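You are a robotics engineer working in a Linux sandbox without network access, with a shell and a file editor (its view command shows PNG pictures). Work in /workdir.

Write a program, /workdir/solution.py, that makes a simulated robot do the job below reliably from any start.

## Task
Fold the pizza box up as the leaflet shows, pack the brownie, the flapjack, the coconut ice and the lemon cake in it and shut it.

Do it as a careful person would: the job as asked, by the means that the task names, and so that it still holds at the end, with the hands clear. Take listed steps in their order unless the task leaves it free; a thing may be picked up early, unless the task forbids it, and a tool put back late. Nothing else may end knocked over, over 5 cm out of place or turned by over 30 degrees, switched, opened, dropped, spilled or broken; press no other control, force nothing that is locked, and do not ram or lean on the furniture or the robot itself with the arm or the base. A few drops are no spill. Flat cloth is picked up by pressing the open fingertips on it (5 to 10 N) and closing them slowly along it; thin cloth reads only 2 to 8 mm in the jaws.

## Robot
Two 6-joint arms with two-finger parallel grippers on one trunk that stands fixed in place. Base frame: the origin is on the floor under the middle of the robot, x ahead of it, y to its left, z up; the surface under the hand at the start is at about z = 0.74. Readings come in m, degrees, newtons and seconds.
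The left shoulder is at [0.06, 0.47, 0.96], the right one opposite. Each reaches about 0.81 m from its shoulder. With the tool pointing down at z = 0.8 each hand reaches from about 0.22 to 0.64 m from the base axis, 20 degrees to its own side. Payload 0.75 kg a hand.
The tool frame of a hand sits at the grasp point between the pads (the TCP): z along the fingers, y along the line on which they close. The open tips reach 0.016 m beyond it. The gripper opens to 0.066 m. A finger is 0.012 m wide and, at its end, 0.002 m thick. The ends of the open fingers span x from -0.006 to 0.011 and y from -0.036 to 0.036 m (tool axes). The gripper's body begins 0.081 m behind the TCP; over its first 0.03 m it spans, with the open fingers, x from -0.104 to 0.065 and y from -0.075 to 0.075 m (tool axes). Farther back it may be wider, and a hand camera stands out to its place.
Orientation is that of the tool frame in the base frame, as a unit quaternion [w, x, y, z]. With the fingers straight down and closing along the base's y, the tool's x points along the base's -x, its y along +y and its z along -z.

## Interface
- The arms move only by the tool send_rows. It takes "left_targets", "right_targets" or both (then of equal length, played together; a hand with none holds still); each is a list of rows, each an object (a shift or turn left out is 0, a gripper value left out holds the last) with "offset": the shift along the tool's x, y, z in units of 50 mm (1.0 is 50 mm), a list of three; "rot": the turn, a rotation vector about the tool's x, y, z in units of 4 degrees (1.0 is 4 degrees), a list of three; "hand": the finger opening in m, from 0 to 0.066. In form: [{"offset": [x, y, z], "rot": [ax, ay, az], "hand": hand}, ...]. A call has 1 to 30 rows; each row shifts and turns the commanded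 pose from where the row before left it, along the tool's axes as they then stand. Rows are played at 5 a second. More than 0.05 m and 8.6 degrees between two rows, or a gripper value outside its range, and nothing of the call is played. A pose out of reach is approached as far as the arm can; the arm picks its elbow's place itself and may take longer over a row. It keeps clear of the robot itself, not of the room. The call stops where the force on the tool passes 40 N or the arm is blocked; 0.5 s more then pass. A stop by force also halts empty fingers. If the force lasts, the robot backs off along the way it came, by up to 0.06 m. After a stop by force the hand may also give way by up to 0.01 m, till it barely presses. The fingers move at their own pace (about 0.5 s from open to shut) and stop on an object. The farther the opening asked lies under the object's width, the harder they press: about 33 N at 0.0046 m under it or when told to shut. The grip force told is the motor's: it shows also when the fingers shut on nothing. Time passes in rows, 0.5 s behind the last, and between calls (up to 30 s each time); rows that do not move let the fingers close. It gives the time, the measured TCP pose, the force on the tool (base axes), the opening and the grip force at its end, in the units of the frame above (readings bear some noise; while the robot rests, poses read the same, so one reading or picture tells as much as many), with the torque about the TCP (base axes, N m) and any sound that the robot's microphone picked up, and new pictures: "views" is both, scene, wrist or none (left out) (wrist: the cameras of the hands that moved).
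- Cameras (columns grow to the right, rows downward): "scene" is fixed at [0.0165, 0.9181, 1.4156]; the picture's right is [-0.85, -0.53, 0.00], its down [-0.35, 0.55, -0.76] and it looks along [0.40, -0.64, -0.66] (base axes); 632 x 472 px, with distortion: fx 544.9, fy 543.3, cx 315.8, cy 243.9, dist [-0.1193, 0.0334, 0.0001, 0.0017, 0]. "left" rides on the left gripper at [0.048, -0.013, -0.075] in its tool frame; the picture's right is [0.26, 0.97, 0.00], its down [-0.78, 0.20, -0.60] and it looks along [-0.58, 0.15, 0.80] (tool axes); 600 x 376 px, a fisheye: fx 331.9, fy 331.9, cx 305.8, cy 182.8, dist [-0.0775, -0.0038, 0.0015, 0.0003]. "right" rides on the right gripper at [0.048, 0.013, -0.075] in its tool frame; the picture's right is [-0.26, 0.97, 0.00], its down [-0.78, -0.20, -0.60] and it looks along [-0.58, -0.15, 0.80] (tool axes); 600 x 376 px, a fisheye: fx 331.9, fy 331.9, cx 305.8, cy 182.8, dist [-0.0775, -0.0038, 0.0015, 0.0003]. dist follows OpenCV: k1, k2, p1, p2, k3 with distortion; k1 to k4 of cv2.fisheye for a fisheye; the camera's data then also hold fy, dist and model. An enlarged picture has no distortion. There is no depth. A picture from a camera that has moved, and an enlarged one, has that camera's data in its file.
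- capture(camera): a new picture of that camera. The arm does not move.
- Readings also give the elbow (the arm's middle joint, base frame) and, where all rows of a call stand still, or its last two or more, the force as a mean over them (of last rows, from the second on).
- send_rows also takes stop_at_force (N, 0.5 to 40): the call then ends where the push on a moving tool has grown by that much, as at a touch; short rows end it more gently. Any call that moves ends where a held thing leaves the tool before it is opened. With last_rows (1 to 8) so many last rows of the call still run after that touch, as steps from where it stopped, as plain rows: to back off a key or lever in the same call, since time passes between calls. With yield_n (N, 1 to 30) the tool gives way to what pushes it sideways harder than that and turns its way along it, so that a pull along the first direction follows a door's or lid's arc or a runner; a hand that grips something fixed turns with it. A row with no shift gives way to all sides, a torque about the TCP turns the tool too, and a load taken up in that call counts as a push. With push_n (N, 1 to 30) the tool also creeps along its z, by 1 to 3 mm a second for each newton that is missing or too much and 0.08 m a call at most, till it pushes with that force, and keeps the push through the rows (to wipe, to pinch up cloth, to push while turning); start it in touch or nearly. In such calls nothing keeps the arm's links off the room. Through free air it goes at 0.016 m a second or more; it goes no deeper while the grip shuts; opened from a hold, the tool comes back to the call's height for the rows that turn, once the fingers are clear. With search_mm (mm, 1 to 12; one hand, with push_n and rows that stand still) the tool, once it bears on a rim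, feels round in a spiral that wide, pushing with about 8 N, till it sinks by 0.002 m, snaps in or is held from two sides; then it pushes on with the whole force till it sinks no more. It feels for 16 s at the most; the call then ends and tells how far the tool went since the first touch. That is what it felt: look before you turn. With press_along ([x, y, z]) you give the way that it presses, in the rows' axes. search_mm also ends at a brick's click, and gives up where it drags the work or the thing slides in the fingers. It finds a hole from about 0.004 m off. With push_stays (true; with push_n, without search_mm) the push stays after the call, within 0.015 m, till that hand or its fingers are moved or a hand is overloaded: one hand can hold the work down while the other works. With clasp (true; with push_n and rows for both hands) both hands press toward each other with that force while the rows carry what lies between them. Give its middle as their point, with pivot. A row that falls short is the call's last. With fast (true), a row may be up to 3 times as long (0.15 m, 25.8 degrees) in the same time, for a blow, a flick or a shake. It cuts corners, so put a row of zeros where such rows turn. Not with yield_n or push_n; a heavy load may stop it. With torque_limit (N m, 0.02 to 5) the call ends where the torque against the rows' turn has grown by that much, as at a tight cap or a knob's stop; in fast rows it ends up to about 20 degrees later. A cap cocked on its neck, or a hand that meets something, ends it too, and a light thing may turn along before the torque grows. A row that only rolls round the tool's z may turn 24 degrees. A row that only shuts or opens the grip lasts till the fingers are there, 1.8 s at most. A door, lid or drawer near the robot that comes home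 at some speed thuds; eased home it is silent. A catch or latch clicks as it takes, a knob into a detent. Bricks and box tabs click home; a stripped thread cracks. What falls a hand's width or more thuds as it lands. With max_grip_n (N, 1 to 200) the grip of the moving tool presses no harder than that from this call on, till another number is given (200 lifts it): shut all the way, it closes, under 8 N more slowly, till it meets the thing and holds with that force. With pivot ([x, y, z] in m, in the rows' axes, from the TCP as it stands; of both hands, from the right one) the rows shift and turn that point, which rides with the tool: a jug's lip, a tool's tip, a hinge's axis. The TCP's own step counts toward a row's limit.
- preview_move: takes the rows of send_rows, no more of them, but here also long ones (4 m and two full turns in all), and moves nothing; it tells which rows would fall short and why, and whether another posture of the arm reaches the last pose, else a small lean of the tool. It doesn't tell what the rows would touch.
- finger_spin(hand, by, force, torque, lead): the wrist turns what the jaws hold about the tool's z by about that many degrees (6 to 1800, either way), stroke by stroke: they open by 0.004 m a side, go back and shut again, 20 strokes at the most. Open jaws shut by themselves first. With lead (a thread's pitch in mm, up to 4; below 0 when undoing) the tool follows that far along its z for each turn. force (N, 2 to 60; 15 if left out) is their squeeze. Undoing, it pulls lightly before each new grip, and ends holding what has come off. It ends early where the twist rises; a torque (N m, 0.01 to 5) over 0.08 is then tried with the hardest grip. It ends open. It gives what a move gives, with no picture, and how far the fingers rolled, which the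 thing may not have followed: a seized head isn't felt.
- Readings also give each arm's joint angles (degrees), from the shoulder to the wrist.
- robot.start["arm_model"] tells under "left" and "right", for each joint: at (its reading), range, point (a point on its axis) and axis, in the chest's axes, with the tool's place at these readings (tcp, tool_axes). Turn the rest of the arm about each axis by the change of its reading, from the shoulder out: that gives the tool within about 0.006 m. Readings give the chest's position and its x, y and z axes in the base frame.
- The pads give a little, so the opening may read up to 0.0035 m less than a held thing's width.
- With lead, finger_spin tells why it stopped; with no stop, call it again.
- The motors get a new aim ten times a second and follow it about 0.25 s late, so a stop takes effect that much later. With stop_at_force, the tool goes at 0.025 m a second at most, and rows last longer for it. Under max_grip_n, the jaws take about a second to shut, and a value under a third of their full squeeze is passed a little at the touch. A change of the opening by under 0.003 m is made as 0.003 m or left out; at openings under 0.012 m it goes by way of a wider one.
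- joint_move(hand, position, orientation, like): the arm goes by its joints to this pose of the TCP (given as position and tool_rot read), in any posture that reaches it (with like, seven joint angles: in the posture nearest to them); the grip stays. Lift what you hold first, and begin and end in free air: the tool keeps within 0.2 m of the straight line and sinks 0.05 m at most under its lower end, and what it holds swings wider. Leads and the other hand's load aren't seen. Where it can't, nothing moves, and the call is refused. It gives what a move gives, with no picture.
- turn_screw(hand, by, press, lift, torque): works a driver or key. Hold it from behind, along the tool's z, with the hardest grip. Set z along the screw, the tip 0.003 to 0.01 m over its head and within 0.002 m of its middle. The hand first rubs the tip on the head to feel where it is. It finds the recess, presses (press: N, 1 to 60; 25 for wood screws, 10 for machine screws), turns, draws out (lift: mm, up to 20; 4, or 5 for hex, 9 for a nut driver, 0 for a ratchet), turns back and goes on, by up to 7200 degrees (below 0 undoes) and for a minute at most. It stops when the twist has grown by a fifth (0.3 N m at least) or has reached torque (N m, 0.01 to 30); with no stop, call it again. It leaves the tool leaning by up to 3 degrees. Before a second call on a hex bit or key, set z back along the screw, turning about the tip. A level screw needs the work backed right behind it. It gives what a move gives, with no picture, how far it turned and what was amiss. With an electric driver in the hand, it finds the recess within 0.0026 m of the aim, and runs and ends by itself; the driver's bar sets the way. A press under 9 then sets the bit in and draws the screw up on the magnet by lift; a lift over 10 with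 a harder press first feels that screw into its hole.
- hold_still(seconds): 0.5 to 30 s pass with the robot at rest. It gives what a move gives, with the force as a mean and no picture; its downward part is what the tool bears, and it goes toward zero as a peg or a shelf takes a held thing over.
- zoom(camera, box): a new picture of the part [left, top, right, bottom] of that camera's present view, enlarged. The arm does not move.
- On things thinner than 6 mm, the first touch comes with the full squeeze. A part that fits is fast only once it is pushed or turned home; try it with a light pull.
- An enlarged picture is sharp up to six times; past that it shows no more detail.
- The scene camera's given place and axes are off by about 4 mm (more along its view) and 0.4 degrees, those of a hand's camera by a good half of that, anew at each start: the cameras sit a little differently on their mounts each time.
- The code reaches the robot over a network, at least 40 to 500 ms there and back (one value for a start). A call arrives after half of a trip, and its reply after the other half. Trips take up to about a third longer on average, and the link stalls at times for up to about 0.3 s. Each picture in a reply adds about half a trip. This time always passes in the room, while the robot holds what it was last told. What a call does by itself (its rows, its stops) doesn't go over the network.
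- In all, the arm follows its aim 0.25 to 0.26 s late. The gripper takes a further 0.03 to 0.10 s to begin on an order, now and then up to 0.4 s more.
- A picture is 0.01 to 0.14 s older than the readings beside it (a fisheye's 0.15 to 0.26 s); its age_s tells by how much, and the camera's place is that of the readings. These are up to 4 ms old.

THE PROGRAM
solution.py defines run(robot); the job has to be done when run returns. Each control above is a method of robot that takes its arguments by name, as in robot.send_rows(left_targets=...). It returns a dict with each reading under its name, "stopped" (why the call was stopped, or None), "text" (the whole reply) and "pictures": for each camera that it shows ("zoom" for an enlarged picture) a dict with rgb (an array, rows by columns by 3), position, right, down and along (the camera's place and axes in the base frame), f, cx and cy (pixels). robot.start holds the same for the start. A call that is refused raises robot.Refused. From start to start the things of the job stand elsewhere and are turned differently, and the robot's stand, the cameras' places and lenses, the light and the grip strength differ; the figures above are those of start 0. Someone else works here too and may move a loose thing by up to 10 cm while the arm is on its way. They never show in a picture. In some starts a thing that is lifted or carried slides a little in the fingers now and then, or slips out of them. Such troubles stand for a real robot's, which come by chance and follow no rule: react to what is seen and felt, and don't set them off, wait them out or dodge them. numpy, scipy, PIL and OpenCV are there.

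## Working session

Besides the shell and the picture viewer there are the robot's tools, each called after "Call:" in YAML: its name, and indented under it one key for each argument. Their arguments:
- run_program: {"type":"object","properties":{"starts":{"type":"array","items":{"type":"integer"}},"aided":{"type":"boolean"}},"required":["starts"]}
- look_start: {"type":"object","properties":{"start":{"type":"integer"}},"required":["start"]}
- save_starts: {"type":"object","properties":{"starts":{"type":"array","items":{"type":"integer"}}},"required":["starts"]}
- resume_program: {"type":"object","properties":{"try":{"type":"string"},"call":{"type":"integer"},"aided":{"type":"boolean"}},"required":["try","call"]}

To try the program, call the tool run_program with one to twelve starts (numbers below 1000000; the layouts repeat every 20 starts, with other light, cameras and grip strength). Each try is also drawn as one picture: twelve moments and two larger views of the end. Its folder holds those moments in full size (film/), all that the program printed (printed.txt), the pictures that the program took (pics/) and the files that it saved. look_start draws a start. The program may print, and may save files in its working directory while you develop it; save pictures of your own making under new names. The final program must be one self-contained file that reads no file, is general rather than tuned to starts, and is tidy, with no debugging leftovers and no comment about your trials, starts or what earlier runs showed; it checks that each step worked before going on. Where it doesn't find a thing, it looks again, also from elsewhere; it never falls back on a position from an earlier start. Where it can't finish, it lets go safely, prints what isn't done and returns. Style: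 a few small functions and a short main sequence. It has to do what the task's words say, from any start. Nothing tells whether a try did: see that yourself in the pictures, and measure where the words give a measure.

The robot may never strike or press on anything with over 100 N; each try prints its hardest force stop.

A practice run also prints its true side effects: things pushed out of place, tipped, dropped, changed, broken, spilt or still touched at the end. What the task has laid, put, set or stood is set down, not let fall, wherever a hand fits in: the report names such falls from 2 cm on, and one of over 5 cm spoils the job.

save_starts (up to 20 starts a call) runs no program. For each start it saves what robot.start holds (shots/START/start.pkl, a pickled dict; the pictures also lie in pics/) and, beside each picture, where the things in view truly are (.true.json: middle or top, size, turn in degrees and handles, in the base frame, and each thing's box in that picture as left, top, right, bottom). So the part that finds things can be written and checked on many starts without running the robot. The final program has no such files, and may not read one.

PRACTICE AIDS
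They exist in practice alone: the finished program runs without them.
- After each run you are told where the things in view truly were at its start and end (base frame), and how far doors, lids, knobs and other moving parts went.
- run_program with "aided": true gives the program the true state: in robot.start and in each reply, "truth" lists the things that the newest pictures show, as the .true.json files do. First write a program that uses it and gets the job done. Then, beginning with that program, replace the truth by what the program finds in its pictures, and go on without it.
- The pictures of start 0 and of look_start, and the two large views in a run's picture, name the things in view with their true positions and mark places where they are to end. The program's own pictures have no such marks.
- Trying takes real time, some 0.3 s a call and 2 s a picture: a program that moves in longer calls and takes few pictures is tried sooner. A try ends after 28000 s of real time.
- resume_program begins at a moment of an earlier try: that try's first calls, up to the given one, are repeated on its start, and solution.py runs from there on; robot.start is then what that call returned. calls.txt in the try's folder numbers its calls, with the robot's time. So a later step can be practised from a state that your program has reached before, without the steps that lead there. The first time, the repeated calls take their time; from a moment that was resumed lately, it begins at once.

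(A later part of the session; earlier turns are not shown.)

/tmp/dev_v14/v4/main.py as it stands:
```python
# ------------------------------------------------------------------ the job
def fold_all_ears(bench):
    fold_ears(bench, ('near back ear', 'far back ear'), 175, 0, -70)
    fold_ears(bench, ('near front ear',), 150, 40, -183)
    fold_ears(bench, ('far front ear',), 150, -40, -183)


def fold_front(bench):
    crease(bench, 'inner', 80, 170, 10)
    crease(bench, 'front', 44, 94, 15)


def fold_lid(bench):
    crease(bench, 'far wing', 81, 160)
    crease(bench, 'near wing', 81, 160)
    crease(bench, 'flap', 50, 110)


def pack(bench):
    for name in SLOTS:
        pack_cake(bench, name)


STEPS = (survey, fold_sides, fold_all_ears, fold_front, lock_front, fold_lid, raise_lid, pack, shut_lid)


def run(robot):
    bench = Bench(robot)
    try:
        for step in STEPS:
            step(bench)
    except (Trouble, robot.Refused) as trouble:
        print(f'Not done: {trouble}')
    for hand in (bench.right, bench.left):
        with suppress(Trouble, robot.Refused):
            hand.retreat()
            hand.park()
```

```bash
cd /workdir; ls runs | tail -30; cat runs/089_start331/log.txt | tail -120
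```

```text
085_start316
085_start319
086_start319
087_start114
087_start242
087_start319
088_start114
088_start118
088_start130
088_start144
088_start242
088_start319
088_start325
088_start328
088_start329
088_start331
088_start333
088_start337
089_start118
089_start130
089_start242
089_start319
089_start325
089_start331
089_start337
089_start341
089_start343
089_start346
089_start347
089_start352
r#1120 @323,-88,110 e-1,-1,-1 F-1,-3,0 M-6,1 a-4,3 g0.0/22
r#1121 @323,-88,100 e-1,1,-1 F0,0,0 M-4,5 a1,2 g0.0/22
r#1122 @323,-88,63 e-2,1,-1 F-1,0,2 M0,2 a0,0 g0.0/22
r#1123 @323,-88,63 e0,-1,-1 F-1,-1,1 M1,2 a-2,-2 g0.0/21
r#1124 @323,-88,56 e0,-2,-3 F-2,0,13 M11,10 a-2,3 g0.0/22
l#1125 @339,13,176 e-3,0,1 F-1,2,0 M5,0 a1,-1 g0.0/22 lid=31 [336,-4,-10]
r#1126 @316,-130,135 e1,0,0 F2,2,0 M2,-5 a2,-1 g0.0/22 B=91
  MOVED brownie [0.365, -0.027, 0.754] [0.368, -0.05, 0.754] -98.0 0
  MOVED flapjack [0.373, 0.027, 0.754] [0.375, 0.006, 0.754] -99.0 0
  MOVED coconut ice [0.3, -0.018, 0.754] [0.302, -0.043, 0.754] -98.0 0
  MOVED lemon cake [0.31, 0.044, 0.754] [0.311, 0.021, 0.754] -98.0 0
l#1127 @340,19,80 e7,-9,29 F-3,8,23 M-3,22 a-30,-17 g0.0/22 I=102 lid=41 fw=76 fl=53 [337,-32,-9]
r#1128 @321,-97,163 e-2,-15,-14 F-6,-14,-5 M-12,5 a-26,17 g47.5/0 fl=83 [337,-32,-8]
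r#1130 @321,-97,163 e-1,-16,-15 F-3,-10,-7 M-28,5 a-28,17 g48.0/0 [338,-32,-8]
r#1131 @321,-97,163 e-1,-16,-14 F-2,-10,-7 M-30,7 a-27,16 g47.8/0
  UNSEEN 1132 [338,-32,-8] e-2,28,-1 n0,115 F=90 T=77 I=102 B=91 lid=40(+28) fl=82(-24) NS=89 nw=98(-5) nf=90 nb=99 FS=88 fw=76(+16) ff=90 fb=99
l#1133 @347,11,109 e7,3,5 F1,6,2 M9,2 a-3,-6 g0.0/22 lid=35 fl=84 [342,-35,-9]
l#1134 @347,11,109 e10,5,5 F1,5,1 M-2,-2 a-2,-8 g27.6/0 lid=31 fl=93 [341,-45,-11]
l#1135 @348,19,125 e2,1,2 F1,-1,-2 M-2,-1 a-1,-4 g27.8/0 B=87 fl=68 [340,-45,-11]
r#1136 @280,-410,210 e1,-1,2 F2,0,1 M3,-2 a0,-2 g65.8/0 B=90 lid=26 fl=55 [341,-45,-11]
  MOVED square cake slab [0.346, -0.25, 0.744] [0.346, -0.262, 0.744] -33.0 0
l#1137 @280,410,271 e-2,0,1 F2,-1,1 M-5,0 a-1,-2 g66.0/0 lid=18
l#1138 @280,410,270 e-2,0,1 F1,0,0 M-1,4 a0,-2 g66.0/0
l#1139 @356,114,270 e-6,-1,0 F-2,3,-1 M-10,-1 a1,-1 g66.0/0 B=41
l#1140 @356,114,270 e-6,-1,1 F-2,3,-2 M-6,-1 a1,-1 g66.0/0
  seen 1141 [341,-45,-11] e1,1,1 n102,1 F=90 T=77 I=102 B=41 lid=18 fl=54(+6) NS=89 nw=98(-5) nf=90 nb=98 FS=88 fw=76(+16) ff=90 fb=98
  carry 360,160,0
l#1142 @257,-28,270 e-6,-2,-1 F-2,5,-2 M0,-5 a0,-1 g34.1/0
l#1143 @257,-29,80 e-6,-3,-1 F0,0,0 M5,2 a2,-2 g34.1/0
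l#1144 @257,-29,30 e-7,-2,-2 F0,-1,1 M0,-4 a3,-1 g34.1/0
l#1145 @257,-29,30 e-6,-2,-2 F-1,2,3 M-11,-7 a3,-2 g1.9/28 [336,-44,-11]
  MOVED brownie [0.366, -0.062, 0.754] [0.391, 0.147, 0.754] -90.0 1
  MOVED flapjack [0.375, -0.008, 0.754] [0.391, 0.203, 0.754] -92.0 1
  MOVED coconut ice [0.299, -0.053, 0.754] [0.323, 0.146, 0.755] -93.0 1
  MOVED lemon cake [0.313, 0.01, 0.754] [0.327, 0.21, 0.755] -91.0 1
l#1146 @273,160,30 e-2,0,-1 F1,-2,-2 M-5,-4 a3,-1 g1.9/28 [358,161,-2 tilt1]
l#1147 @273,160,30 e-3,1,-2 F2,-2,-1 M-2,1 a0,-3 g21.8/0 [357,161,-2]
l#1148 @273,160,80 e-2,0,-1 F1,0,-1 M-1,-2 a0,-3 g21.8/0
l#1149 @360,280,254 e-3,2,3 F2,-1,0 M0,-2 a-1,-4 g65.8/0
l#1150 @360,280,254 e-3,2,3 F2,-1,1 M4,-6 a-1,-4 g65.8/0
  seen 1151 [357,161,-2] e1,1,1 n143,13 F=90 T=77 I=102 B=41 lid=18 fl=54(+6) NS=89 nw=98(-5) nf=90 nb=98 FS=88 fw=76(+16) ff=90 fb=98
  room 20 99 
l#1152 @365,489,254 e-2,-1,-1 F4,2,-1 M5,-5 a1,-4 g0.0/21
l#1153 @365,489,118 e-2,-1,0 F1,-1,1 M1,3 a-3,-1 g0.0/22
r#1154 @355,77,110 e-3,1,-2 F-3,-4,0 M-3,-6 a-1,-1 g0.0/22
r#1155 @355,77,100 e-3,2,0 F-1,1,2 M-6,2 a1,1 g0.0/22
r#1156 @355,77,63 e-4,2,-1 F0,0,1 M1,5 a1,1 g0.0/22
r#1157 @355,77,63 e2,-1,-1 F0,-2,-1 M4,1 a0,3 g0.0/22
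r#1158 @355,77,63 e1,-2,-2 F-1,-1,1 M4,-1 a-4,2 g0.0/22
r#1159 @355,77,63 e1,1,2 F-2,-4,0 M4,0 a0,2 g0.0/22
r#1160 @355,77,56 e0,0,-3 F2,1,13 M4,5 a0,3 g0.0/22
l#1161 @358,179,176 e-3,0,0 F-3,2,0 M3,1 a-1,-2 g0.0/22 B=90 lid=32
r#1162 @354,35,135 e1,1,2 F2,3,-1 M3,2 a1,0 g0.0/22
  MOVED brownie [0.391, 0.147, 0.754] [0.396, 0.123, 0.754] -90.0 0
  MOVED flapjack [0.391, 0.203, 0.754] [0.396, 0.178, 0.754] -92.0 0
  MOVED coconut ice [0.323, 0.146, 0.754] [0.328, 0.121, 0.754] -92.0 0
  MOVED lemon cake [0.327, 0.21, 0.754] [0.332, 0.183, 0.754] -91.0 0
  STOP 1163 stopped in row 10 (left hand): the force on the tool passed its limit at 40 N (the reading
  STOPPED the left arm was held up
l#1164 @368,182,105 e0,0,0 F0,0,0 M4,1 a-1,-1 g0.0/0 lid=38 [363,130,-1]
l#1165 @368,182,106 e0,0,0 F2,0,-2 M-2,2 a0,1 g0.0/0
l#1166 @368,182,106 e0,1,0 F2,-1,-1 M1,4 a1,0 g28.1/0 lid=34 [362,119,-1]
l#1167 @368,191,125 e1,0,0 F-1,1,-1 M6,-2 a2,-1 g27.8/0 B=86 lid=30 [362,118,-1]
r#1168 @280,-410,210 e1,-1,-3 F2,1,0 M5,-3 a-1,4 g65.8/0
l#1169 @280,410,270 e-1,-2,3 F2,0,0 M-3,-3 a-2,-5 g66.0/0 B=43 lid=19
l#1170 @360,282,271 e1,0,0 F-2,1,0 M5,-3 a1,-1 g66.0/0
l#1171 @360,282,271 e2,0,0 F-1,2,0 M-2,5 a0,-4 g66.0/0
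l#1172 @360,282,271 e2,0,0 F-2,1,-2 M-3,5 a0,-4 g66.0/0
  seen 1173 [362,118,-1] e0,0,0 n142,11 F=90 T=76 I=102 B=43 lid=19 fl=53(+5) NS=89 nw=98(-5) nf=90 nb=98 FS=88 fw=75(+18) ff=90 fb=98
  room 20 98 
l#1174 @366,445,271 e0,1,0 F2,1,0 M2,1 a1,-4 g0.0/22
l#1175 @366,445,118 e-1,2,0 F0,0,1 M1,5 a-2,4 g0.0/22
r#1176 @361,33,110 e-2,0,-12 F-1,-2,1 M-5,4 a-5,6 g0.0/22
r#1177 @361,33,100 e-3,-1,-11 F0,-1,1 M-1,-1 a-2,5 g0.0/22
r#1178 @361,33,63 e-4,-1,-10 F1,1,1 M-4,3 a-5,8 g0.0/22
r#1179 @361,33,63 e2,-1,-2 F0,-2,-2 M-3,-1 a-5,5 g0.0/22
r#1180 @361,33,63 e0,0,0 F3,4,-1 M2,-4 a-5,4 g0.0/22
r#1181 @361,33,56 e-1,0,-3 F0,-2,12 M14,-1 a-5,8 g0.0/22
l#1182 @363,135,176 e1,0,1 F-2,1,0 M2,-3 a-1,-2 g0.0/22 B=90 lid=32
r#1183 @361,-9,135 e3,0,0 F3,4,0 M1,0 a-3,6 g0.0/22 T=76
  MOVED brownie [0.396, 0.112, 0.754] [0.402, 0.093, 0.754] -89.0 0
  MOVED flapjack [0.396, 0.167, 0.754] [0.401, 0.147, 0.754] -90.0 0
  MOVED coconut ice [0.328, 0.11, 0.754] [0.333, 0.091, 0.754] -92.0 0
  MOVED lemon cake [0.331, 0.171, 0.754] [0.337, 0.148, 0.754] -92.0 0
l#1184 @363,142,80 e14,-6,30 F-8,12,29 M-13,33 a-31,-22 g0.0/22 lid=41 fw=74 fl=53 [368,93,0]
r#1185 @361,24,163 e5,-15,-22 F-7,-13,-5 M-7,-4 a-28,16 g47.5/0 fl=84 [369,93,0]
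r#1187 @361,24,163 e6,-16,-20 F-3,-11,-7 M-10,-2 a-32,13 g47.3/0 fl=82 [370,92,0]
r#1188 @361,24,163 e7,-16,-19 F-2,-10,-7 M-12,-5 a-31,12 g47.3/0
  seen 1189 [370,92,0] e-10,11,1 n13,87 F=90 T=76 I=103 B=91(-25) lid=40(+29) fl=81(-19) NS=89 nw=98(-5) nf=90 nb=98 FS=88 fw=75(+18) ff=90 fb=99
r#1190 @361,8,109 e6,-4,0 F0,-1,1 M-1,-1 a0,0 g49.2/0 fl=85 [372,92,1]
r#1191 @361,8,109 e6,-4,0 F1,-2,1 M3,6 a-2,-1 g49.2/0
r#1192 @361,8,109 e4,-3,-1 F1,-1,0 M10,10 a-4,-2 g49.0/0 fl=87
r#1193 @361,8,109 e2,-3,-1 F1,-6,-2 M7,0 a-6,0 g48.7/0 fl=89 [372,92,0]
r#1194 @361,23,99 e-1,0,-1 F-1,-5,0 M10,3 a-3,1 g51.1/0 fl=122
l#1195 @359,238,32 e-1,2,0 F-1,0,2 M-8,2 a2,1 g0.0/22 B=62 lid=25 [367,93,0]
l#1196 @359,198,32 e2,1,0 F-2,2,0 M-5,-3 a1,0 g0.0/22 B=77 lid=27
r#1197 @361,29,96 e-13,9,2 F3,4,-1 M-3,4 a-2,2 g43.7/0
r#1198 @361,37,92 e-15,10,1 F-2,-4,1 M0,3 a1,1 g43.7/0
r#1199 @361,45,89 e-16,11,1 F-3,-4,0 M6,-4 a1,1 g46.6/0
r#1200 @361,49,88 e-18,12,1 F-2,-3,0 M3,-2 a2,1 g46.6/0
r#1201 @361,50,79 e-18,13,2 F0,1,1 M-6,4 a4,3 g49.7/0
r#1202 @361,50,72 e-18,13,2 F0,0,2 M-4,0 a4,4 g49.7/0
r#1203 @361,51,65 e-18,12,2 F1,0,1 M-2,3 a4,1 g52.6/0
r#1204 @361,37,68 e-12,7,0 F2,4,-1 M-4,3 a1,3 g49.7/0
r#1205 @361,23,69 e-13,7,0 F2,4,-1 M0,0 a-1,3 g42.7/0
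r#1206 @361,11,64 e-12,8,1 F2,2,-1 M-5,3 a2,3 g39.6/0
r#1207 @361,15,51 e-12,6,1 F-2,-5,2 M-11,-2 a-1,3 g43.0/0 [367,94,0]
r#1208 @361,19,41 e-11,5,1 F-2,-4,2 M-9,0 a-2,4 g49.4/0 I=104
r#1209 @361,22,35 e-10,5,1 F-2,-5,3 M-14,4 a0,3 g54.0/1 T=75 B=79 [367,95,0]
l#1210 @358,258,72 e0,0,-2 F2,-1,-1 M-3,0 a0,-1 g0.0/22 B=59 lid=24 [367,96,0]
l#1211 @280,410,271 e-1,-2,1 F1,-1,0 M-6,-4 a-2,-1 g66.0/0 B=43 fl=62
l#1212 @280,410,270 e-1,-1,0 F1,-1,2 M-1,5 a-1,-2 g66.0/0 [367,97,0]
r#1213 @361,16,144 e-12,8,2 F0,1,-2 M9,-1 a1,-1 g46.8/0 lid=20 [367,99,0]
r#1214 @280,-410,210 e-1,-1,0 F1,0,1 M4,-6 a2,-3 g65.8/0
l#1215 @359,223,271 e1,2,-1 F-2,2,0 M4,0 a1,-3 g66.0/0
l#1216 @359,223,271 e1,1,-1 F-2,2,-1 M-2,-1 a1,-3 g66.0/0
  seen 1217 [367,99,0] e0,0,0 n130,20 F=90 T=75 I=104 B=42 lid=20(+4) fl=62(+5) NS=89 nw=98(-5) nf=90 nb=98 FS=88 fw=75(+18) ff=90 fb=98
TROUBLE Trouble('the lid is not shut') 
l#1218 @280,410,271 e0,0,1 F2,0,0 M-1,-1 a0,-3 g66.0/0
l#1219 @280,410,270 e0,0,0 F2,0,0 M-2,1 a0,-6 g66.0/0
```

```bash
cd /workdir; cat dev/lid.py; cat dev/main.py
```

```text
# ------------------------------------------------------------------ the lid
SIDE_RIM, FRONT_RIM = (-86.5, -50, 53), (0, -85, 55)


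def swung(box, angle, flap=None):
    """The box with its lid swung up and over by `angle`: first the back wall stands up, then the lid comes down."""
    return box.bent({'back': min(angle, 90), 'lid': max(angle - 90, 0), 'flap': flap or box.folds['flap']})


def astride(box, tip, lean, gap, which, opening, load=FREE):
    """The waypoint that has the finger toward the lid (which = 1) or the front (-1) at `tip`, leaning toward the lid."""
    R = tool(box.place[2], lean, box.place[2] + 90)
    return tip - which * R[:, 1] * gap / 2, R, opening, load


def lift_point(box, angle, depth=26, opening=0, pull=0):
    """The hand on the flap's faces, with the lid lifted to `angle`."""
    flap = box.folds['flap']
    tip = swung(box, angle, min(flap, 126 - angle)).point('flap', 0, 316 + depth)
    return astride(box, tip, max(-36, 90 - flap - angle), 0, 0, opening, push(pull * box.axes() @ vec(0, cos(angle), sin(angle))))


def raise_lid(bench):
    """Lift the lid by its flap, with the box pinned, so that the back wall's crease holds it off the table."""
    box, left = bench.box, bench.left
    ways = lambda: [(bench.right, pin_way(box, *SIDE_RIM)), (left, [lift_point(box, angle) for angle in (0, 30, 60, 85, 106)])]

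    def done():
        bench.inspect(0, 230)
        return box.folds['back'] + box.folds['lid'] > 27

    def step():
        bench.prepare(lambda: {0: ways()}, 0, 230)
        start = box.folds['back']
        left.travel(*lift_point(box, start, 110, 34)[:3])
        pin(bench.right, pin_way(box, *SIDE_RIM), 16)
        left.move(lift_point(box, start, 26, 34))
        left.grip(0, 20)
        box.expect('back', 38, 12)
        box.expect('lid', 0, 4)
        for angle in np.linspace(start, 106, 12)[1:]:
            left.move(lift_point(box, angle, pull=3), step=25)
        bench.robot.hold_still(seconds=10)
        left.move(*[lift_point(box, angle) for angle in (95, 80, 65, 52)], step=25)
        left.grip(40, 200)
        left.move(lift_point(box, 52, 90, 40))
        unpin(bench.right)

    bench.persist('the lid is not raised', done, step, 3)


def push_way(box, angles):
    """The left hand's shut fingertips on the lid's outer face, sliding toward its crease as it comes down."""
    return [astride(box, swung(box, angle).point('lid', 0, 143 + np.interp(angle, (122, 155), (146, 75)), 0), 33, 4, -1, 0)
            for angle in angles]


def backstop_way(box):
    """From the lid round to behind the back wall."""
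    return [(box.at(0, v, z), tool(box.place[2], 28, box.place[2] + 90), 0, FREE) for v, z in ((40, 105), (135, 85), (135, 32), (95, 32))]


def tuck_point(box, angle, reach, depth, z=0, newtons=0, lean=25):
    """The right hand with one fingertip on the lid and the other `reach` from its crease, `depth` below its top."""
    slope = 180 - angle + lean
    gap = min(OPEN, depth / sin(slope))
    tip = swung(box, angle).point('lid', 0, 143 + reach - gap * cos(slope), 0) + z * Z
    return astride(box, tip, -lean, gap, 1, gap, push(box.axes() @ vec(0, newtons, 0)))


def push_lid(hand, other, box):
    """Swing the lid over from behind till its flap hangs just before the front wall.

    The other hand pins the box until the lid slants enough for the push to hold it down."""
    start = np.clip(box.folds['back'] + box.folds['lid'] - 25, 20, 50)
    way = push_way(box, np.linspace(start, 122, 10))
    hand.travel(way[0][0] + box.axes() @ vec(0, 75, 0), way[0][1], 0)
    pin(other, pin_way(box, *FRONT_RIM), 12)
    hand.move(*way, step=14)
    unpin(other)
    hand.move(*push_way(box, (130, 140, 148, 155, 159)), step=14)
    box.expect('back', 90, 3)
    box.expect('lid', 68, 5)


def tuck(hand, other, box):
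    """Take the lid over, bend its flap in behind the front wall with the other hand as a backstop, and press it shut."""
    at = lambda *values: tuck_point(box, *values)
    hand.travel(*at(161, 212, 30, 60, 0, 18)[:3], height=160)
    if not hand.look().follow(box, 0, 0):
        raise Stopped('the lid is not where it was pushed')
    hand.move(at(161, 212, 30, 45, 0, 18), at(161, 212, 30, 6, 0, 18))
    hand.settle(1.5)
    hand.move(at(161, 198, 30, 1, 0, 16), step=5, max_grip_n=12)
    other.move(*backstop_way(box)[:-1])
    other.move(backstop_way(box)[-1], step=8)
    for values in ((161, 186, 30, 0, 1), (161, 178, 31, 0, 1.5), (161, 170, 32, 0, 2), (161, 165, 32, 0, 2.5),
                   (164, 165, 32, 0, 2.5), (167, 165, 31, 0, 2.5), (170, 165, 30, 0, 2.5)):
        hand.move(at(*values), step=4)
    for values in ((170, 178, 28), (171, 190, 24), (174, 200, 20), (178, 199, 20), (181, 198, 20), (183, 198, 20)):
        hand.move(at(*values), step=5)
    other.go(other.goal()[0] + box.axes() @ vec(0, 60, 40))
    other.park()
    hand.move(at(180, 200, 20, 10), at(180, 200, 20, 100))


def shut_lid(bench):
    """Shut the lid with its wings and its flap inside the walls."""
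    box, viewpoint = bench.box, (0, 120)
    ways = lambda: [(bench.left, push_way(box, (20, 60, 100, 130, 159)) + backstop_way(box)),
                    (bench.right, pin_way(box, *FRONT_RIM)),
                    (bench.right, [tuck_point(box, *values) for values in
                                   ((161, 212, 30, 60, 0, 18), (161, 198, 30, 0, 0, 16), (161, 165, 32), (180, 200, 20))])]

    def done():
        for least in (165, 175):    # the second look is from lower down, where a lid that is just ajar shows
            bench.inspect(*viewpoint)
            if box.folds['back'] + box.folds['lid'] < least:
                return False
        return True

    def step():
        bench.prepare(lambda: {0: ways()}, *viewpoint)
        try:
            push_lid(bench.left, bench.right, box)
            tuck(bench.right, bench.left, box)
        finally:
            box.folds.update(back=88, lid=93, flap=86)
            box.doubts = {'back': 2, 'lid': 5}
            box.outcomes = [dict(back=back, lid=lid, flap=flap)
                            for back, lid, flap in ((88, 80, 30), (88, 68, 58), (60, 47, 58), (48, 40, 58), (38, 10, 58))]

    bench.persist('the lid is not shut', done, step, 4)


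# ------------------------------------------------------------------ the job
def fold_ears(bench):
    for name in EARS:
        fold_ear(bench, name, *(163, 20) if 'back' in name else (142, 3))


def fold_front(bench):
    """Crease the inner wall, then the front wall, so that both can be taken hold of."""
    crease(bench, 'inner', 80, 170, 10)
    crease(bench, 'front', 44, 94, 15)


def fold_lid(bench):
    """Turn the lid's wings and its flap in."""
    for wing in ('far wing', 'near wing'):
        crease(bench, wing, 81, 171, 5)
        bench.box.finish({wing: 93})
    crease(bench, 'flap', 50, 110)


def pack(bench):
    """The cakes nearest to the left arm go to the back, where the right arm may not reach."""
    slots = dict(zip(sorted(COLOURS, key=lambda name: norm(bench.cakes[name][:3] - shoulder(1))), SLOTS))
    make_room(bench, slots)
    for name in COLOURS:
        pack_cake(bench, name, slots[name])


STEPS = (survey, fold_sides, fold_ears, fold_front, lock_front, fold_lid, raise_lid, pack, shut_lid)


def run(robot):
    bench = Bench(robot)
    for i, step in enumerate(STEPS):
        try:
            step(bench)
        except Exception as trouble:
            print(f'Giving up: {trouble}. Not done:', ', '.join(rest.__name__.replace('_', ' ') for rest in STEPS[i:]))
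            break
    bench.withdraw()
```

```bash
cd /workdir; grep -n "CKPT" runs/089_start331/log.txt; n=$(grep -n "CKPT shut_lid" runs/089_start331/log.txt | cut -d: -f1); sed -n "$n,+110p" runs/089_start331/log.txt
```

```text
53:CKPT survey 70 t112
299:CKPT fold_sides 273 t456
407:CKPT fold_ears 375 t719
668:CKPT fold_front 590 t1052
728:CKPT lock_front 646 t1144
1064:CKPT fold_lid 914 t1565
1100:CKPT raise_lid 948 t1629
1267:CKPT pack 1089 t1856sed: -e expression #1, char 1: unknown command: ','
```

```bash
cd /workdir; for s in 242 325 331 130 118 337 319 341 343 346 347 352; do echo "== $s"; grep -h "TROUBLE\|flips\|STOP " runs/089_start$s/log.txt | cut -c1-100 | tr '\n' ';'; echo; done
```

```text
== 242
  STOP 204 stopped in row 1 (left hand): the held thing left the tool; the commanded pose is now the;  STOP 223 stopped in row 1 (left hand): the held thing left the tool; the commanded pose is now the;  STOP 244 stopped in row 1 (left hand): the held thing left the tool; the commanded pose is now the;  STOP 245 stopped (left hand): the held thing left the tool; the commanded pose is now the measured;  STOP 574 stopped in row 3 (left hand): the held thing left the tool; the commanded pose is now the;  STOP 688 stopped in row 1 (left hand): the force on the tool passed its limit at 43 N (the reading;  print 874 1124 49 flips 0 317,61,0;  print 885 1002 12 flips 0 317,61,0;  print 900 1140 73 flips 0 317,60,0;  print 913 842 45 flips 0 317,60,0;  print 929 1144 73 flips 0 314,60,0;  print 944 988 62 flips 0 314,60,0;  print 961 1140 74 flips 0 314,60,0;  print 973 797 50 flips 1 314,60,0;
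== 325
  STOP 139 stopped in row 1 (left hand): the held thing left the tool; the commanded pose is now the;  STOP 230 stopped in row 1 (left hand): the held thing left the tool; the commanded pose is now the;  STOP 723 stopped in row 2 (left hand): the force on the tool passed its limit at 42 N (the reading;  print 834 834 20 flips 0 296,76,8;  print 846 801 20 flips 0 296,76,8;  print 861 884 25 flips 0 297,75,8;  print 873 851 24 flips 0 297,75,8;  print 887 1255 22 flips 0 296,74,8;  print 898 1139 23 flips 0 296,74,8;  print 912 815 22 flips 0 296,74,8;  print 926 746 21 flips 0 296,74,8;
== 331
  STOP 146 stopped in row 1 (left hand): the held thing left the tool; the commanded pose is now the;  STOP 614 stopped in row 2 (left hand): the held thing left the tool; the commanded pose is now the;  STOP 809 stopped in row 1 (left hand): the held thing left the tool; the commanded pose is now the;  print 965 855 289 flips 0 339,47,-8;  print 976 801 287 flips 0 339,47,-8;  print 991 847 306 flips 0 339,47,-8;  print 1007 846 304 flips 0 339,47,-8;  print 1020 785 313 flips 0 339,47,-8;  print 1036 841 310 flips 0 339,47,-8;  print 1046 705 333 flips 2 339,47,-8;  print 1062 850 316 flips 3 338,47,-8;  print 1078 764 322 flips 0 338,47,-8;  STOP 1163 stopped in row 10 (left hand): the force on the tool passed its limit at 40 N (the readi;TROUBLE Trouble('the lid is not shut') ;
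== 130
  STOP 143 stopped in row 1 (left hand): the held thing left the tool; the commanded pose is now the;  STOP 559 stopped in row 3 (left hand): the held thing left the tool; the commanded pose is now the;  print 858 1039 200 flips 0 318,48,-1;  TROUBLE injected drop 0.4;  print 876 682 163 flips 0 318,48,-1;  print 885 1047 182 flips 0 318,48,0;  print 905 665 154 flips 0 318,48,0;  print 920 1053 202 flips 0 318,48,-1;  print 934 907 176 flips 0 318,48,-1;  print 949 1047 207 flips 0 318,48,0;  print 963 552 141 flips 0 318,48,0;  print 980 1038 213 flips 0 317,47,-1;  print 995 658 157 flips 0 317,47,-1;
== 118
  STOP 629 stopped in row 1 (left hand): the held thing left the tool; the commanded pose is now the;  print 926 583 13 flips 0 358,19,0;  print 936 577 14 flips 0 358,19,0;  print 953 606 1 flips 0 359,20,0;  print 966 605 2 flips 0 359,20,0;  print 981 601 4 flips 0 359,20,0;  print 994 560 9 flips 0 359,20,0;  print 1011 601 4 flips 0 358,20,0;  print 1024 600 5 flips 0 358,20,0;
== 337
  STOP 218 stopped in row 1 (left hand): the held thing left the tool; the commanded pose is now the;  STOP 458 stopped in row 1 (left hand): the held thing left the tool; the commanded pose is now the;  STOP 553 stopped in row 2 (left hand): the held thing left the tool; the commanded pose is now the;  STOP 554 stopped (left hand): the held thing left the tool; the commanded pose is now the measured;  STOP 659 stopped in row 1 (left hand): the force on the tool passed its limit at 42 N (the reading;  STOP 682 stopped in row 2 (left hand): the force on the tool passed its limit at 41 N (the reading;  STOP 765 stopped in row 6 (left hand): the force on the tool passed its limit at 43 N (the reading;  print 948 742 123 flips 0 318,46,0;  print 965 722 94 flips 0 318,46,0;  print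 981 764 144 flips 0 318,45,0;  print 999 724 104 flips 0 318,45,0;  print 1014 776 149 flips 0 318,46,0;  print 1028 690 116 flips 0 318,46,0;  print 1043 790 150 flips 0 318,46,0;  print 1059 712 116 flips 0 318,46,0;
== 319
  STOP 228 stopped in row 1 (left hand): the held thing left the tool; the commanded pose is now the;  STOP 248 stopped in row 1 (left hand): the held thing left the tool; the commanded pose is now the;  STOP 249 stopped (left hand): the held thing left the tool; the commanded pose is now the measured;  STOP 449 stopped in row 3 (left hand): the held thing left the tool; the commanded pose is now the;  STOP 630 stopped in row 3 (left hand): the held thing left the tool; the commanded pose is now the;  print 931 868 0 flips 0 338,60,-32;  print 941 842 0 flips 0 338,60,-32;  print 956 856 0 flips 0 338,60,-32;  print 968 771 0 flips 0 338,60,-32;  print 983 842 0 flips 0 338,61,-32;  print 994 814 0 flips 0 338,61,-32;  print 1009 872 0 flips 0 338,61,-32;  print 1028 835 0 flips 0 338,61,-32;  print 1043 846 0 flips 0 338,60,-32;  print 1057 841 0 flips 0 338,60,-32;
== 341
  STOP 265 stopped in row 1 (left hand): the held thing left the tool; the commanded pose is now the;  STOP 266 stopped (left hand): the held thing left the tool; the commanded pose is now the measured;  STOP 267 stopped in row 3 (left hand): the held thing left the tool; the commanded pose is now the;  STOP 594 stopped in row 7 (left hand): the held thing left the tool; the commanded pose is now the;  print 881 1114 52 flips 0 289,103,7;  print 896 989 51 flips 0 289,103,7;  print 911 1148 79 flips 0 289,104,7;  print 924 1046 75 flips 0 289,104,7;  print 938 1147 49 flips 0 289,103,7;  print 952 1084 48 flips 0 289,103,7;  print 967 1129 52 flips 0 289,103,7;  print 982 1071 50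 flips 0 289,103,7;
== 343
  STOP 119 stopped in row 8 (left hand): the held thing left the tool; the commanded pose is now the;  STOP 375 stopped in row 2 (left hand): the held thing left the tool; the commanded pose is now the;  STOP 654 stopped in row 1 (left hand): the held thing left the tool; the commanded pose is now the;  print 783 1290 0 flips 0 329,91,0;  print 796 1126 25 flips 2 329,91,0;  print 811 619 0 flips 1 328,93,-1;  print 822 592 0 flips 0 328,93,-1;  print 837 619 0 flips 0 328,93,-1;  print 850 602 0 flips 0 328,93,-1;  print 866 603 0 flips 0 328,94,-1;  print 891 843 0 flips 0 349,131,-1;  print 901 800 0 flips 0 349,131,-1;
== 346
  STOP 120 stopped in row 5 (left hand): the held thing left the tool; the commanded pose is now the;  STOP 446 stopped in row 7 (left hand): the held thing left the tool; the commanded pose is now the;  STOP 532 stopped in row 1 (left hand): the held thing left the tool; the commanded pose is now the;  STOP 700 stopped in row 1 (left hand): the held thing left the tool; the commanded pose is now the;  print 848 812 27 flips 0 309,63,0;  print 862 770 27 flips 0 309,63,0;  print 879 813 27 flips 0 309,62,0;  print 892 806 28 flips 0 309,62,0;  print 908 808 30 flips 0 309,62,0;  print 920 789 30 flips 0 309,62,0;  print 936 813 27 flips 0 309,62,0;  print 950 807 29 flips 0 309,62,0;
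== 347
  STOP 220 stopped in row 1 (left hand): the held thing left the tool; the commanded pose is now the;  STOP 423 stopped in row 2 (left hand): the held thing left the tool; the commanded pose is now the;  STOP 424 stopped (left hand): the held thing left the tool; the commanded pose is now the measured;  STOP 731 stopped in row 1 (left hand): the held thing left the tool; the commanded pose is now the;  print 870 1168 0 flips 0 320,64,-8;  print 884 963 0 flips 0 320,64,-8;  print 902 1187 0 flips 0 320,65,-8;  print 916 1183 0 flips 0 320,65,-8;  print 930 964 0 flips 0 320,65,-8;  print 945 1189 0 flips 0 319,67,-8;  print 957 982 0 flips 0 319,67,-8;  print 973 1193 0 flips 0 319,66,-8;  print 992 947 0 flips 0 319,66,-8;
== 352
  STOP 581 stopped in row 1 (left hand): the held thing left the tool; the commanded pose is now the;  STOP 601 stopped in row 3 (left hand): the held thing left the tool; the commanded pose is now the;  STOP 632 stopped in row 3 (left hand): the held thing left the tool; the commanded pose is now the;  STOP 681 stopped in row 1 (left hand): the force on the tool passed its limit at 42 N (the reading;  print 946 944 0 flips 0 265,133,0;  print 958 656 0 flips 0 265,133,0;  print 983 1119 6 flips 0 329,133,8;  print 1001 1115 5 flips 0 329,133,8;  print 1015 1116 13 flips 0 328,132,7;  print 1027 1013 13 flips 0 328,132,7;  print 1040 1115 13 flips 0 328,132,7;  print 1050 1039 14 flips 0 328,132,7;
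```

```bash
cd /workdir; sed -n "1240,1335p" runs/089_start331/log.txt | cut -c1-190
```

```text
  cake lemo seen 1066 286,-267,19,57 e3,-1,2
r#1067 @286,-267,47 e0,0,0 F2,2,-1 M-2,3 a0,1 g66.0/0
r#1068 @286,-267,47 e0,0,0 F2,1,-2 M2,5 a0,1 g66.0/0
  match lemo full 0.77 287,-268,19,56
  cake lemo seen 1069 287,-268,19,56 e4,-2,0
r#1070 @287,-268,47 e0,1,0 F2,1,-2 M3,-2 a1,-1 g66.0/0
r#1071 @287,-268,19 e-1,0,1 F0,1,1 M-1,5 a3,3 g66.0/0
r#1072 @287,-268,19 e-2,-1,-1 F-1,0,1 M-1,-8 a0,3 g43.2/5
r#1073 @287,-268,19 e-2,-1,-1 F0,-1,4 M-1,5 a0,6 g42.5/3
r#1074 @310,82,78 e-5,1,-3 F-2,-3,-1 M-3,2 a-3,1 g42.5/2
r#1075 @310,82,78 e2,-1,-1 F-2,-4,0 M4,1 a-2,1 g42.5/2
r#1076 @310,82,78 e2,-1,-1 F0,0,-1 M-3,-2 a-6,2 g42.5/2
r#1077 @310,82,78 e1,1,1 F-1,-2,0 M7,-1 a-4,1 g42.5/2
  print 1078 764 322 flips 0 338,47,-8
  MOVED lemon cake [0.311, 0.085, 0.817] [0.31, 0.087, 0.754] -98.0 0
r#1079 @310,82,15 e0,3,1 F0,-1,0 M-5,1 a-2,4 g42.5/2
r#1080 @310,82,15 e0,4,2 F-1,0,1 M-1,3 a0,1 g56.4/0
r#1081 @310,82,44 e1,4,4 F0,0,-2 M4,-5 a3,-2 g56.4/0
r#1082 @305,48,84 e2,4,4 F2,3,-2 M-1,1 a1,-1 g66.0/0
r#1083 @305,48,84 e2,2,4 F2,4,-1 M-4,3 a0,0 g66.0/0
  match lemo full 0.44 310,95,14,84
  match lemo ZOOM 0.61 309,86,14,81
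  cake lemo seen 1085 309,86,14,81 e-1,-2,-1
r#1086 @280,-410,210 e3,0,2 F2,1,0 M4,-6 a1,0 g66.0/0
l#1087 @347,106,219 e-4,0,0 F-1,2,-2 M6,4 a-1,1 g66.0/0
l#1088 @347,106,219 e-3,-1,0 F-2,1,0 M-1,4 a-3,-2 g66.0/0
  seen 1089 [338,47,-8] e0,0,0 n125,0 F=90 T=77 I=102 B=38 lid=-1(+5) fl=53(+10) NS=89 nw=98(-5) nf=90 nb=97 FS=89 fw=80(+13) ff=90 fb=97
CKPT pack 1089 t1856
--- shut_lid
l#1090 @355,166,219 e-2,0,1 F2,-2,0 M-1,3 a-2,0 g66.0/0
l#1091 @355,166,219 e-2,1,1 F3,-3,0 M-1,4 a-2,0 g66.0/0
  seen 1092 [338,47,-8] e1,0,0 n157,0 F=90 T=77 I=102 B=38 lid=-1(+5) fl=53(+10) NS=89 nw=98(-5) nf=90 nb=97 FS=89 fw=80(+13) ff=90 fb=97
  room 20 76 
l#1093 @388,398,219 e-1,0,0 F4,0,0 M4,-6 a1,-5 g0.0/21
l#1094 @388,398,67 e0,2,1 F0,1,1 M1,2 a1,3 g0.0/22
r#1095 @327,-37,110 e-1,1,2 F-2,-1,1 M-4,3 a1,3 g0.0/22
r#1096 @327,-37,100 e-1,1,1 F0,0,1 M-5,3 a2,0 g0.0/22
r#1097 @327,-37,63 e-1,2,1 F1,0,1 M-6,4 a2,0 g0.0/22
r#1098 @327,-37,63 e1,0,0 F1,0,0 M-2,5 a3,2 g0.0/22
r#1099 @327,-37,56 e1,-1,-3 F0,-1,15 M12,6 a-1,3 g0.0/22
l#1101 @341,65,176 e-1,2,0 F-2,3,0 M0,5 a4,-2 g0.0/23 lid=30
r#1102 @321,-79,135 e3,1,1 F2,2,-1 M-1,-3 a2,0 g0.0/22 B=91 [338,46,-8]
  MOVED brownie [0.366, 0.018, 0.754] [0.367, -0.004, 0.754] -97.0 0
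  MOVED flapjack [0.373, 0.072, 0.754] [0.374, 0.049, 0.754] -98.0 0
  MOVED coconut ice [0.302, 0.026, 0.754] [0.302, 0.002, 0.754] -97.0 0
  MOVED lemon cake [0.31, 0.088, 0.754] [0.311, 0.064, 0.754] -98.0 0
l#1103 @342,71,80 e8,-5,23 F-2,8,20 M-3,27 a-24,-12 g0.0/22 nb=100 lid=41 fw=78 [338,18,-8]
r#1104 @326,-46,163 e4,-14,-12 F-5,-12,-5 M-13,4 a-23,11 g48.0/0 fb=100 lid=38 fl=88 [339,17,-7]
r#1106 @326,-46,163 e5,-16,-15 F0,-8,-7 M-25,-1 a-28,13 g48.0/0 [340,16,-7]
r#1107 @326,-46,163 e5,-15,-14 F-1,-8,-6 M-27,0 a-27,12 g48.0/0
  UNSEEN 1108 [340,16,-7] e-1,31,-1 n2,113 F=90 T=77 I=102 B=91 lid=39(+29) fl=88(-25) NS=89 nw=98(-5) nf=90 nb=100 FS=88 fw=78(+15) ff=90 fb=100
l#1109 @350,66,103 e4,1,6 F2,2,0 M2,-1 a-5,-7 g0.0/22 lid=31 fl=93 [339,10,-9]
  MOVED brownie [0.368, -0.014, 0.754] [0.366, -0.026, 0.754] -100.0 0
  MOVED flapjack [0.376, 0.04, 0.754] [0.374, 0.028, 0.754] -100.0 0
  MOVED coconut ice [0.303, -0.005, 0.754] [0.301, -0.017, 0.754] -100.0 0
  MOVED lemon cake [0.313, 0.057, 0.754] [0.311, 0.045, 0.754] -100.0 0
l#1110 @350,66,103 e4,1,6 F2,0,-1 M3,5 a-6,-6 g27.6/0 fb=98 nb=98 lid=28 fl=104 [336,-3,-10]
l#1111 @351,75,125 e-2,-1,2 F1,0,-1 M2,0 a-2,-3 g28.1/0 B=84 fl=55
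r#1112 @280,-410,210 e0,0,1 F1,1,0 M2,-3 a-1,-2 g65.8/0 lid=26
l#1113 @280,410,270 e-1,-3,1 F2,0,0 M-4,-4 a-2,-3 g66.0/0 lid=18 [335,-4,-10]
l#1114 @356,166,271 e-3,0,0 F-2,3,-1 M1,0 a2,-2 g66.0/0 B=43
l#1115 @356,166,271 e-2,0,0 F-2,2,-1 M0,-2 a2,-2 g66.0/0
l#1116 @356,166,271 e-2,0,0 F-1,3,-1 M-3,0 a2,-2 g66.0/0
  seen 1117 [335,-4,-10] e1,0,1 n130,9 F=90 T=77 I=102 B=43 lid=18 fl=54(+4) NS=89 nw=98(-5) nf=90 nb=98 FS=88 fw=78(+15) ff=90 fb=98
  room 20 33 
l#1118 @390,322,271 e-2,-1,1 F2,0,1 M6,-3 a-2,-4 g0.0/22
l#1119 @390,322,113 e-2,1,-1 F0,0,1 M-1,7 a2,-2 g0.0/22
r#1120 @323,-88,110 e-1,-1,-1 F-1,-3,0 M-6,1 a-4,3 g0.0/22
r#1121 @323,-88,100 e-1,1,-1 F0,0,0 M-4,5 a1,2 g0.0/22
r#1122 @323,-88,63 e-2,1,-1 F-1,0,2 M0,2 a0,0 g0.0/22
r#1123 @323,-88,63 e0,-1,-1 F-1,-1,1 M1,2 a-2,-2 g0.0/21
r#1124 @323,-88,56 e0,-2,-3 F-2,0,13 M11,10 a-2,3 g0.0/22
l#1125 @339,13,176 e-3,0,1 F-1,2,0 M5,0 a1,-1 g0.0/22 lid=31 [336,-4,-10]
r#1126 @316,-130,135 e1,0,0 F2,2,0 M2,-5 a2,-1 g0.0/22 B=91
  MOVED brownie [0.365, -0.027, 0.754] [0.368, -0.05, 0.754] -98.0 0
  MOVED flapjack [0.373, 0.027, 0.754] [0.375, 0.006, 0.754] -99.0 0
  MOVED coconut ice [0.3, -0.018, 0.754] [0.302, -0.043, 0.754] -98.0 0
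  MOVED lemon cake [0.31, 0.044, 0.754] [0.311, 0.021, 0.754] -98.0 0
l#1127 @340,19,80 e7,-9,29 F-3,8,23 M-3,22 a-30,-17 g0.0/22 I=102 lid=41 fw=76 fl=53 [337,-32,-9]
r#1128 @321,-97,163 e-2,-15,-14 F-6,-14,-5 M-12,5 a-26,17 g47.5/0 fl=83 [337,-32,-8]
r#1130 @321,-97,163 e-1,-16,-15 F-3,-10,-7 M-28,5 a-28,17 g48.0/0 [338,-32,-8]
r#1131 @321,-97,163 e-1,-16,-14 F-2,-10,-7 M-30,7 a-27,16 g47.8/0
  UNSEEN 1132 [338,-32,-8] e-2,28,-1 n0,115 F=90 T=77 I=102 B=91 lid=40(+28) fl=82(-24) NS=89 nw=98(-5) nf=90 nb=99 FS=88 fw=76(+16) ff=90 fb=99
l#1133 @347,11,109 e7,3,5 F1,6,2 M9,2 a-3,-6 g0.0/22 lid=35 fl=84 [342,-35,-9]
l#1134 @347,11,109 e10,5,5 F1,5,1 M-2,-2 a-2,-8 g27.6/0 lid=31 fl=93 [341,-45,-11]
l#1135 @348,19,125 e2,1,2 F1,-1,-2 M-2,-1 a-1,-4 g27.8/0 B=87 fl=68 [340,-45,-11]
r#1136 @280,-410,210 e1,-1,2 F2,0,1 M3,-2 a0,-2 g65.8/0 B=90 lid=26 fl=55 [341,-45,-11]
  MOVED square cake slab [0.346, -0.25, 0.744] [0.346, -0.262, 0.744] -33.0 0
l#1137 @280,410,271 e-2,0,1 F2,-1,1 M-5,0 a-1,-2 g66.0/0 lid=18
l#1138 @280,410,270 e-2,0,1 F1,0,0 M-1,4 a0,-2 g66.0/0
l#1139 @356,114,270 e-6,-1,0 F-2,3,-1 M-10,-1 a1,-1 g66.0/0 B=41
l#1140 @356,114,270 e-6,-1,1 F-2,3,-2 M-6,-1 a1,-1 g66.0/0
  seen 1141 [341,-45,-11] e1,1,1 n102,1 F=90 T=77 I=102 B=41 lid=18 fl=54(+6) NS=89 nw=98(-5) nf=90 nb=98 FS=88 fw=76(+16) ff=90 fb=98
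  carry 360,160,0
l#1142 @257,-28,270 e-6,-2,-1 F-2,5,-2 M0,-5 a0,-1 g34.1/0
l#1143 @257,-29,80 e-6,-3,-1 F0,0,0 M5,2 a2,-2 g34.1/0
```

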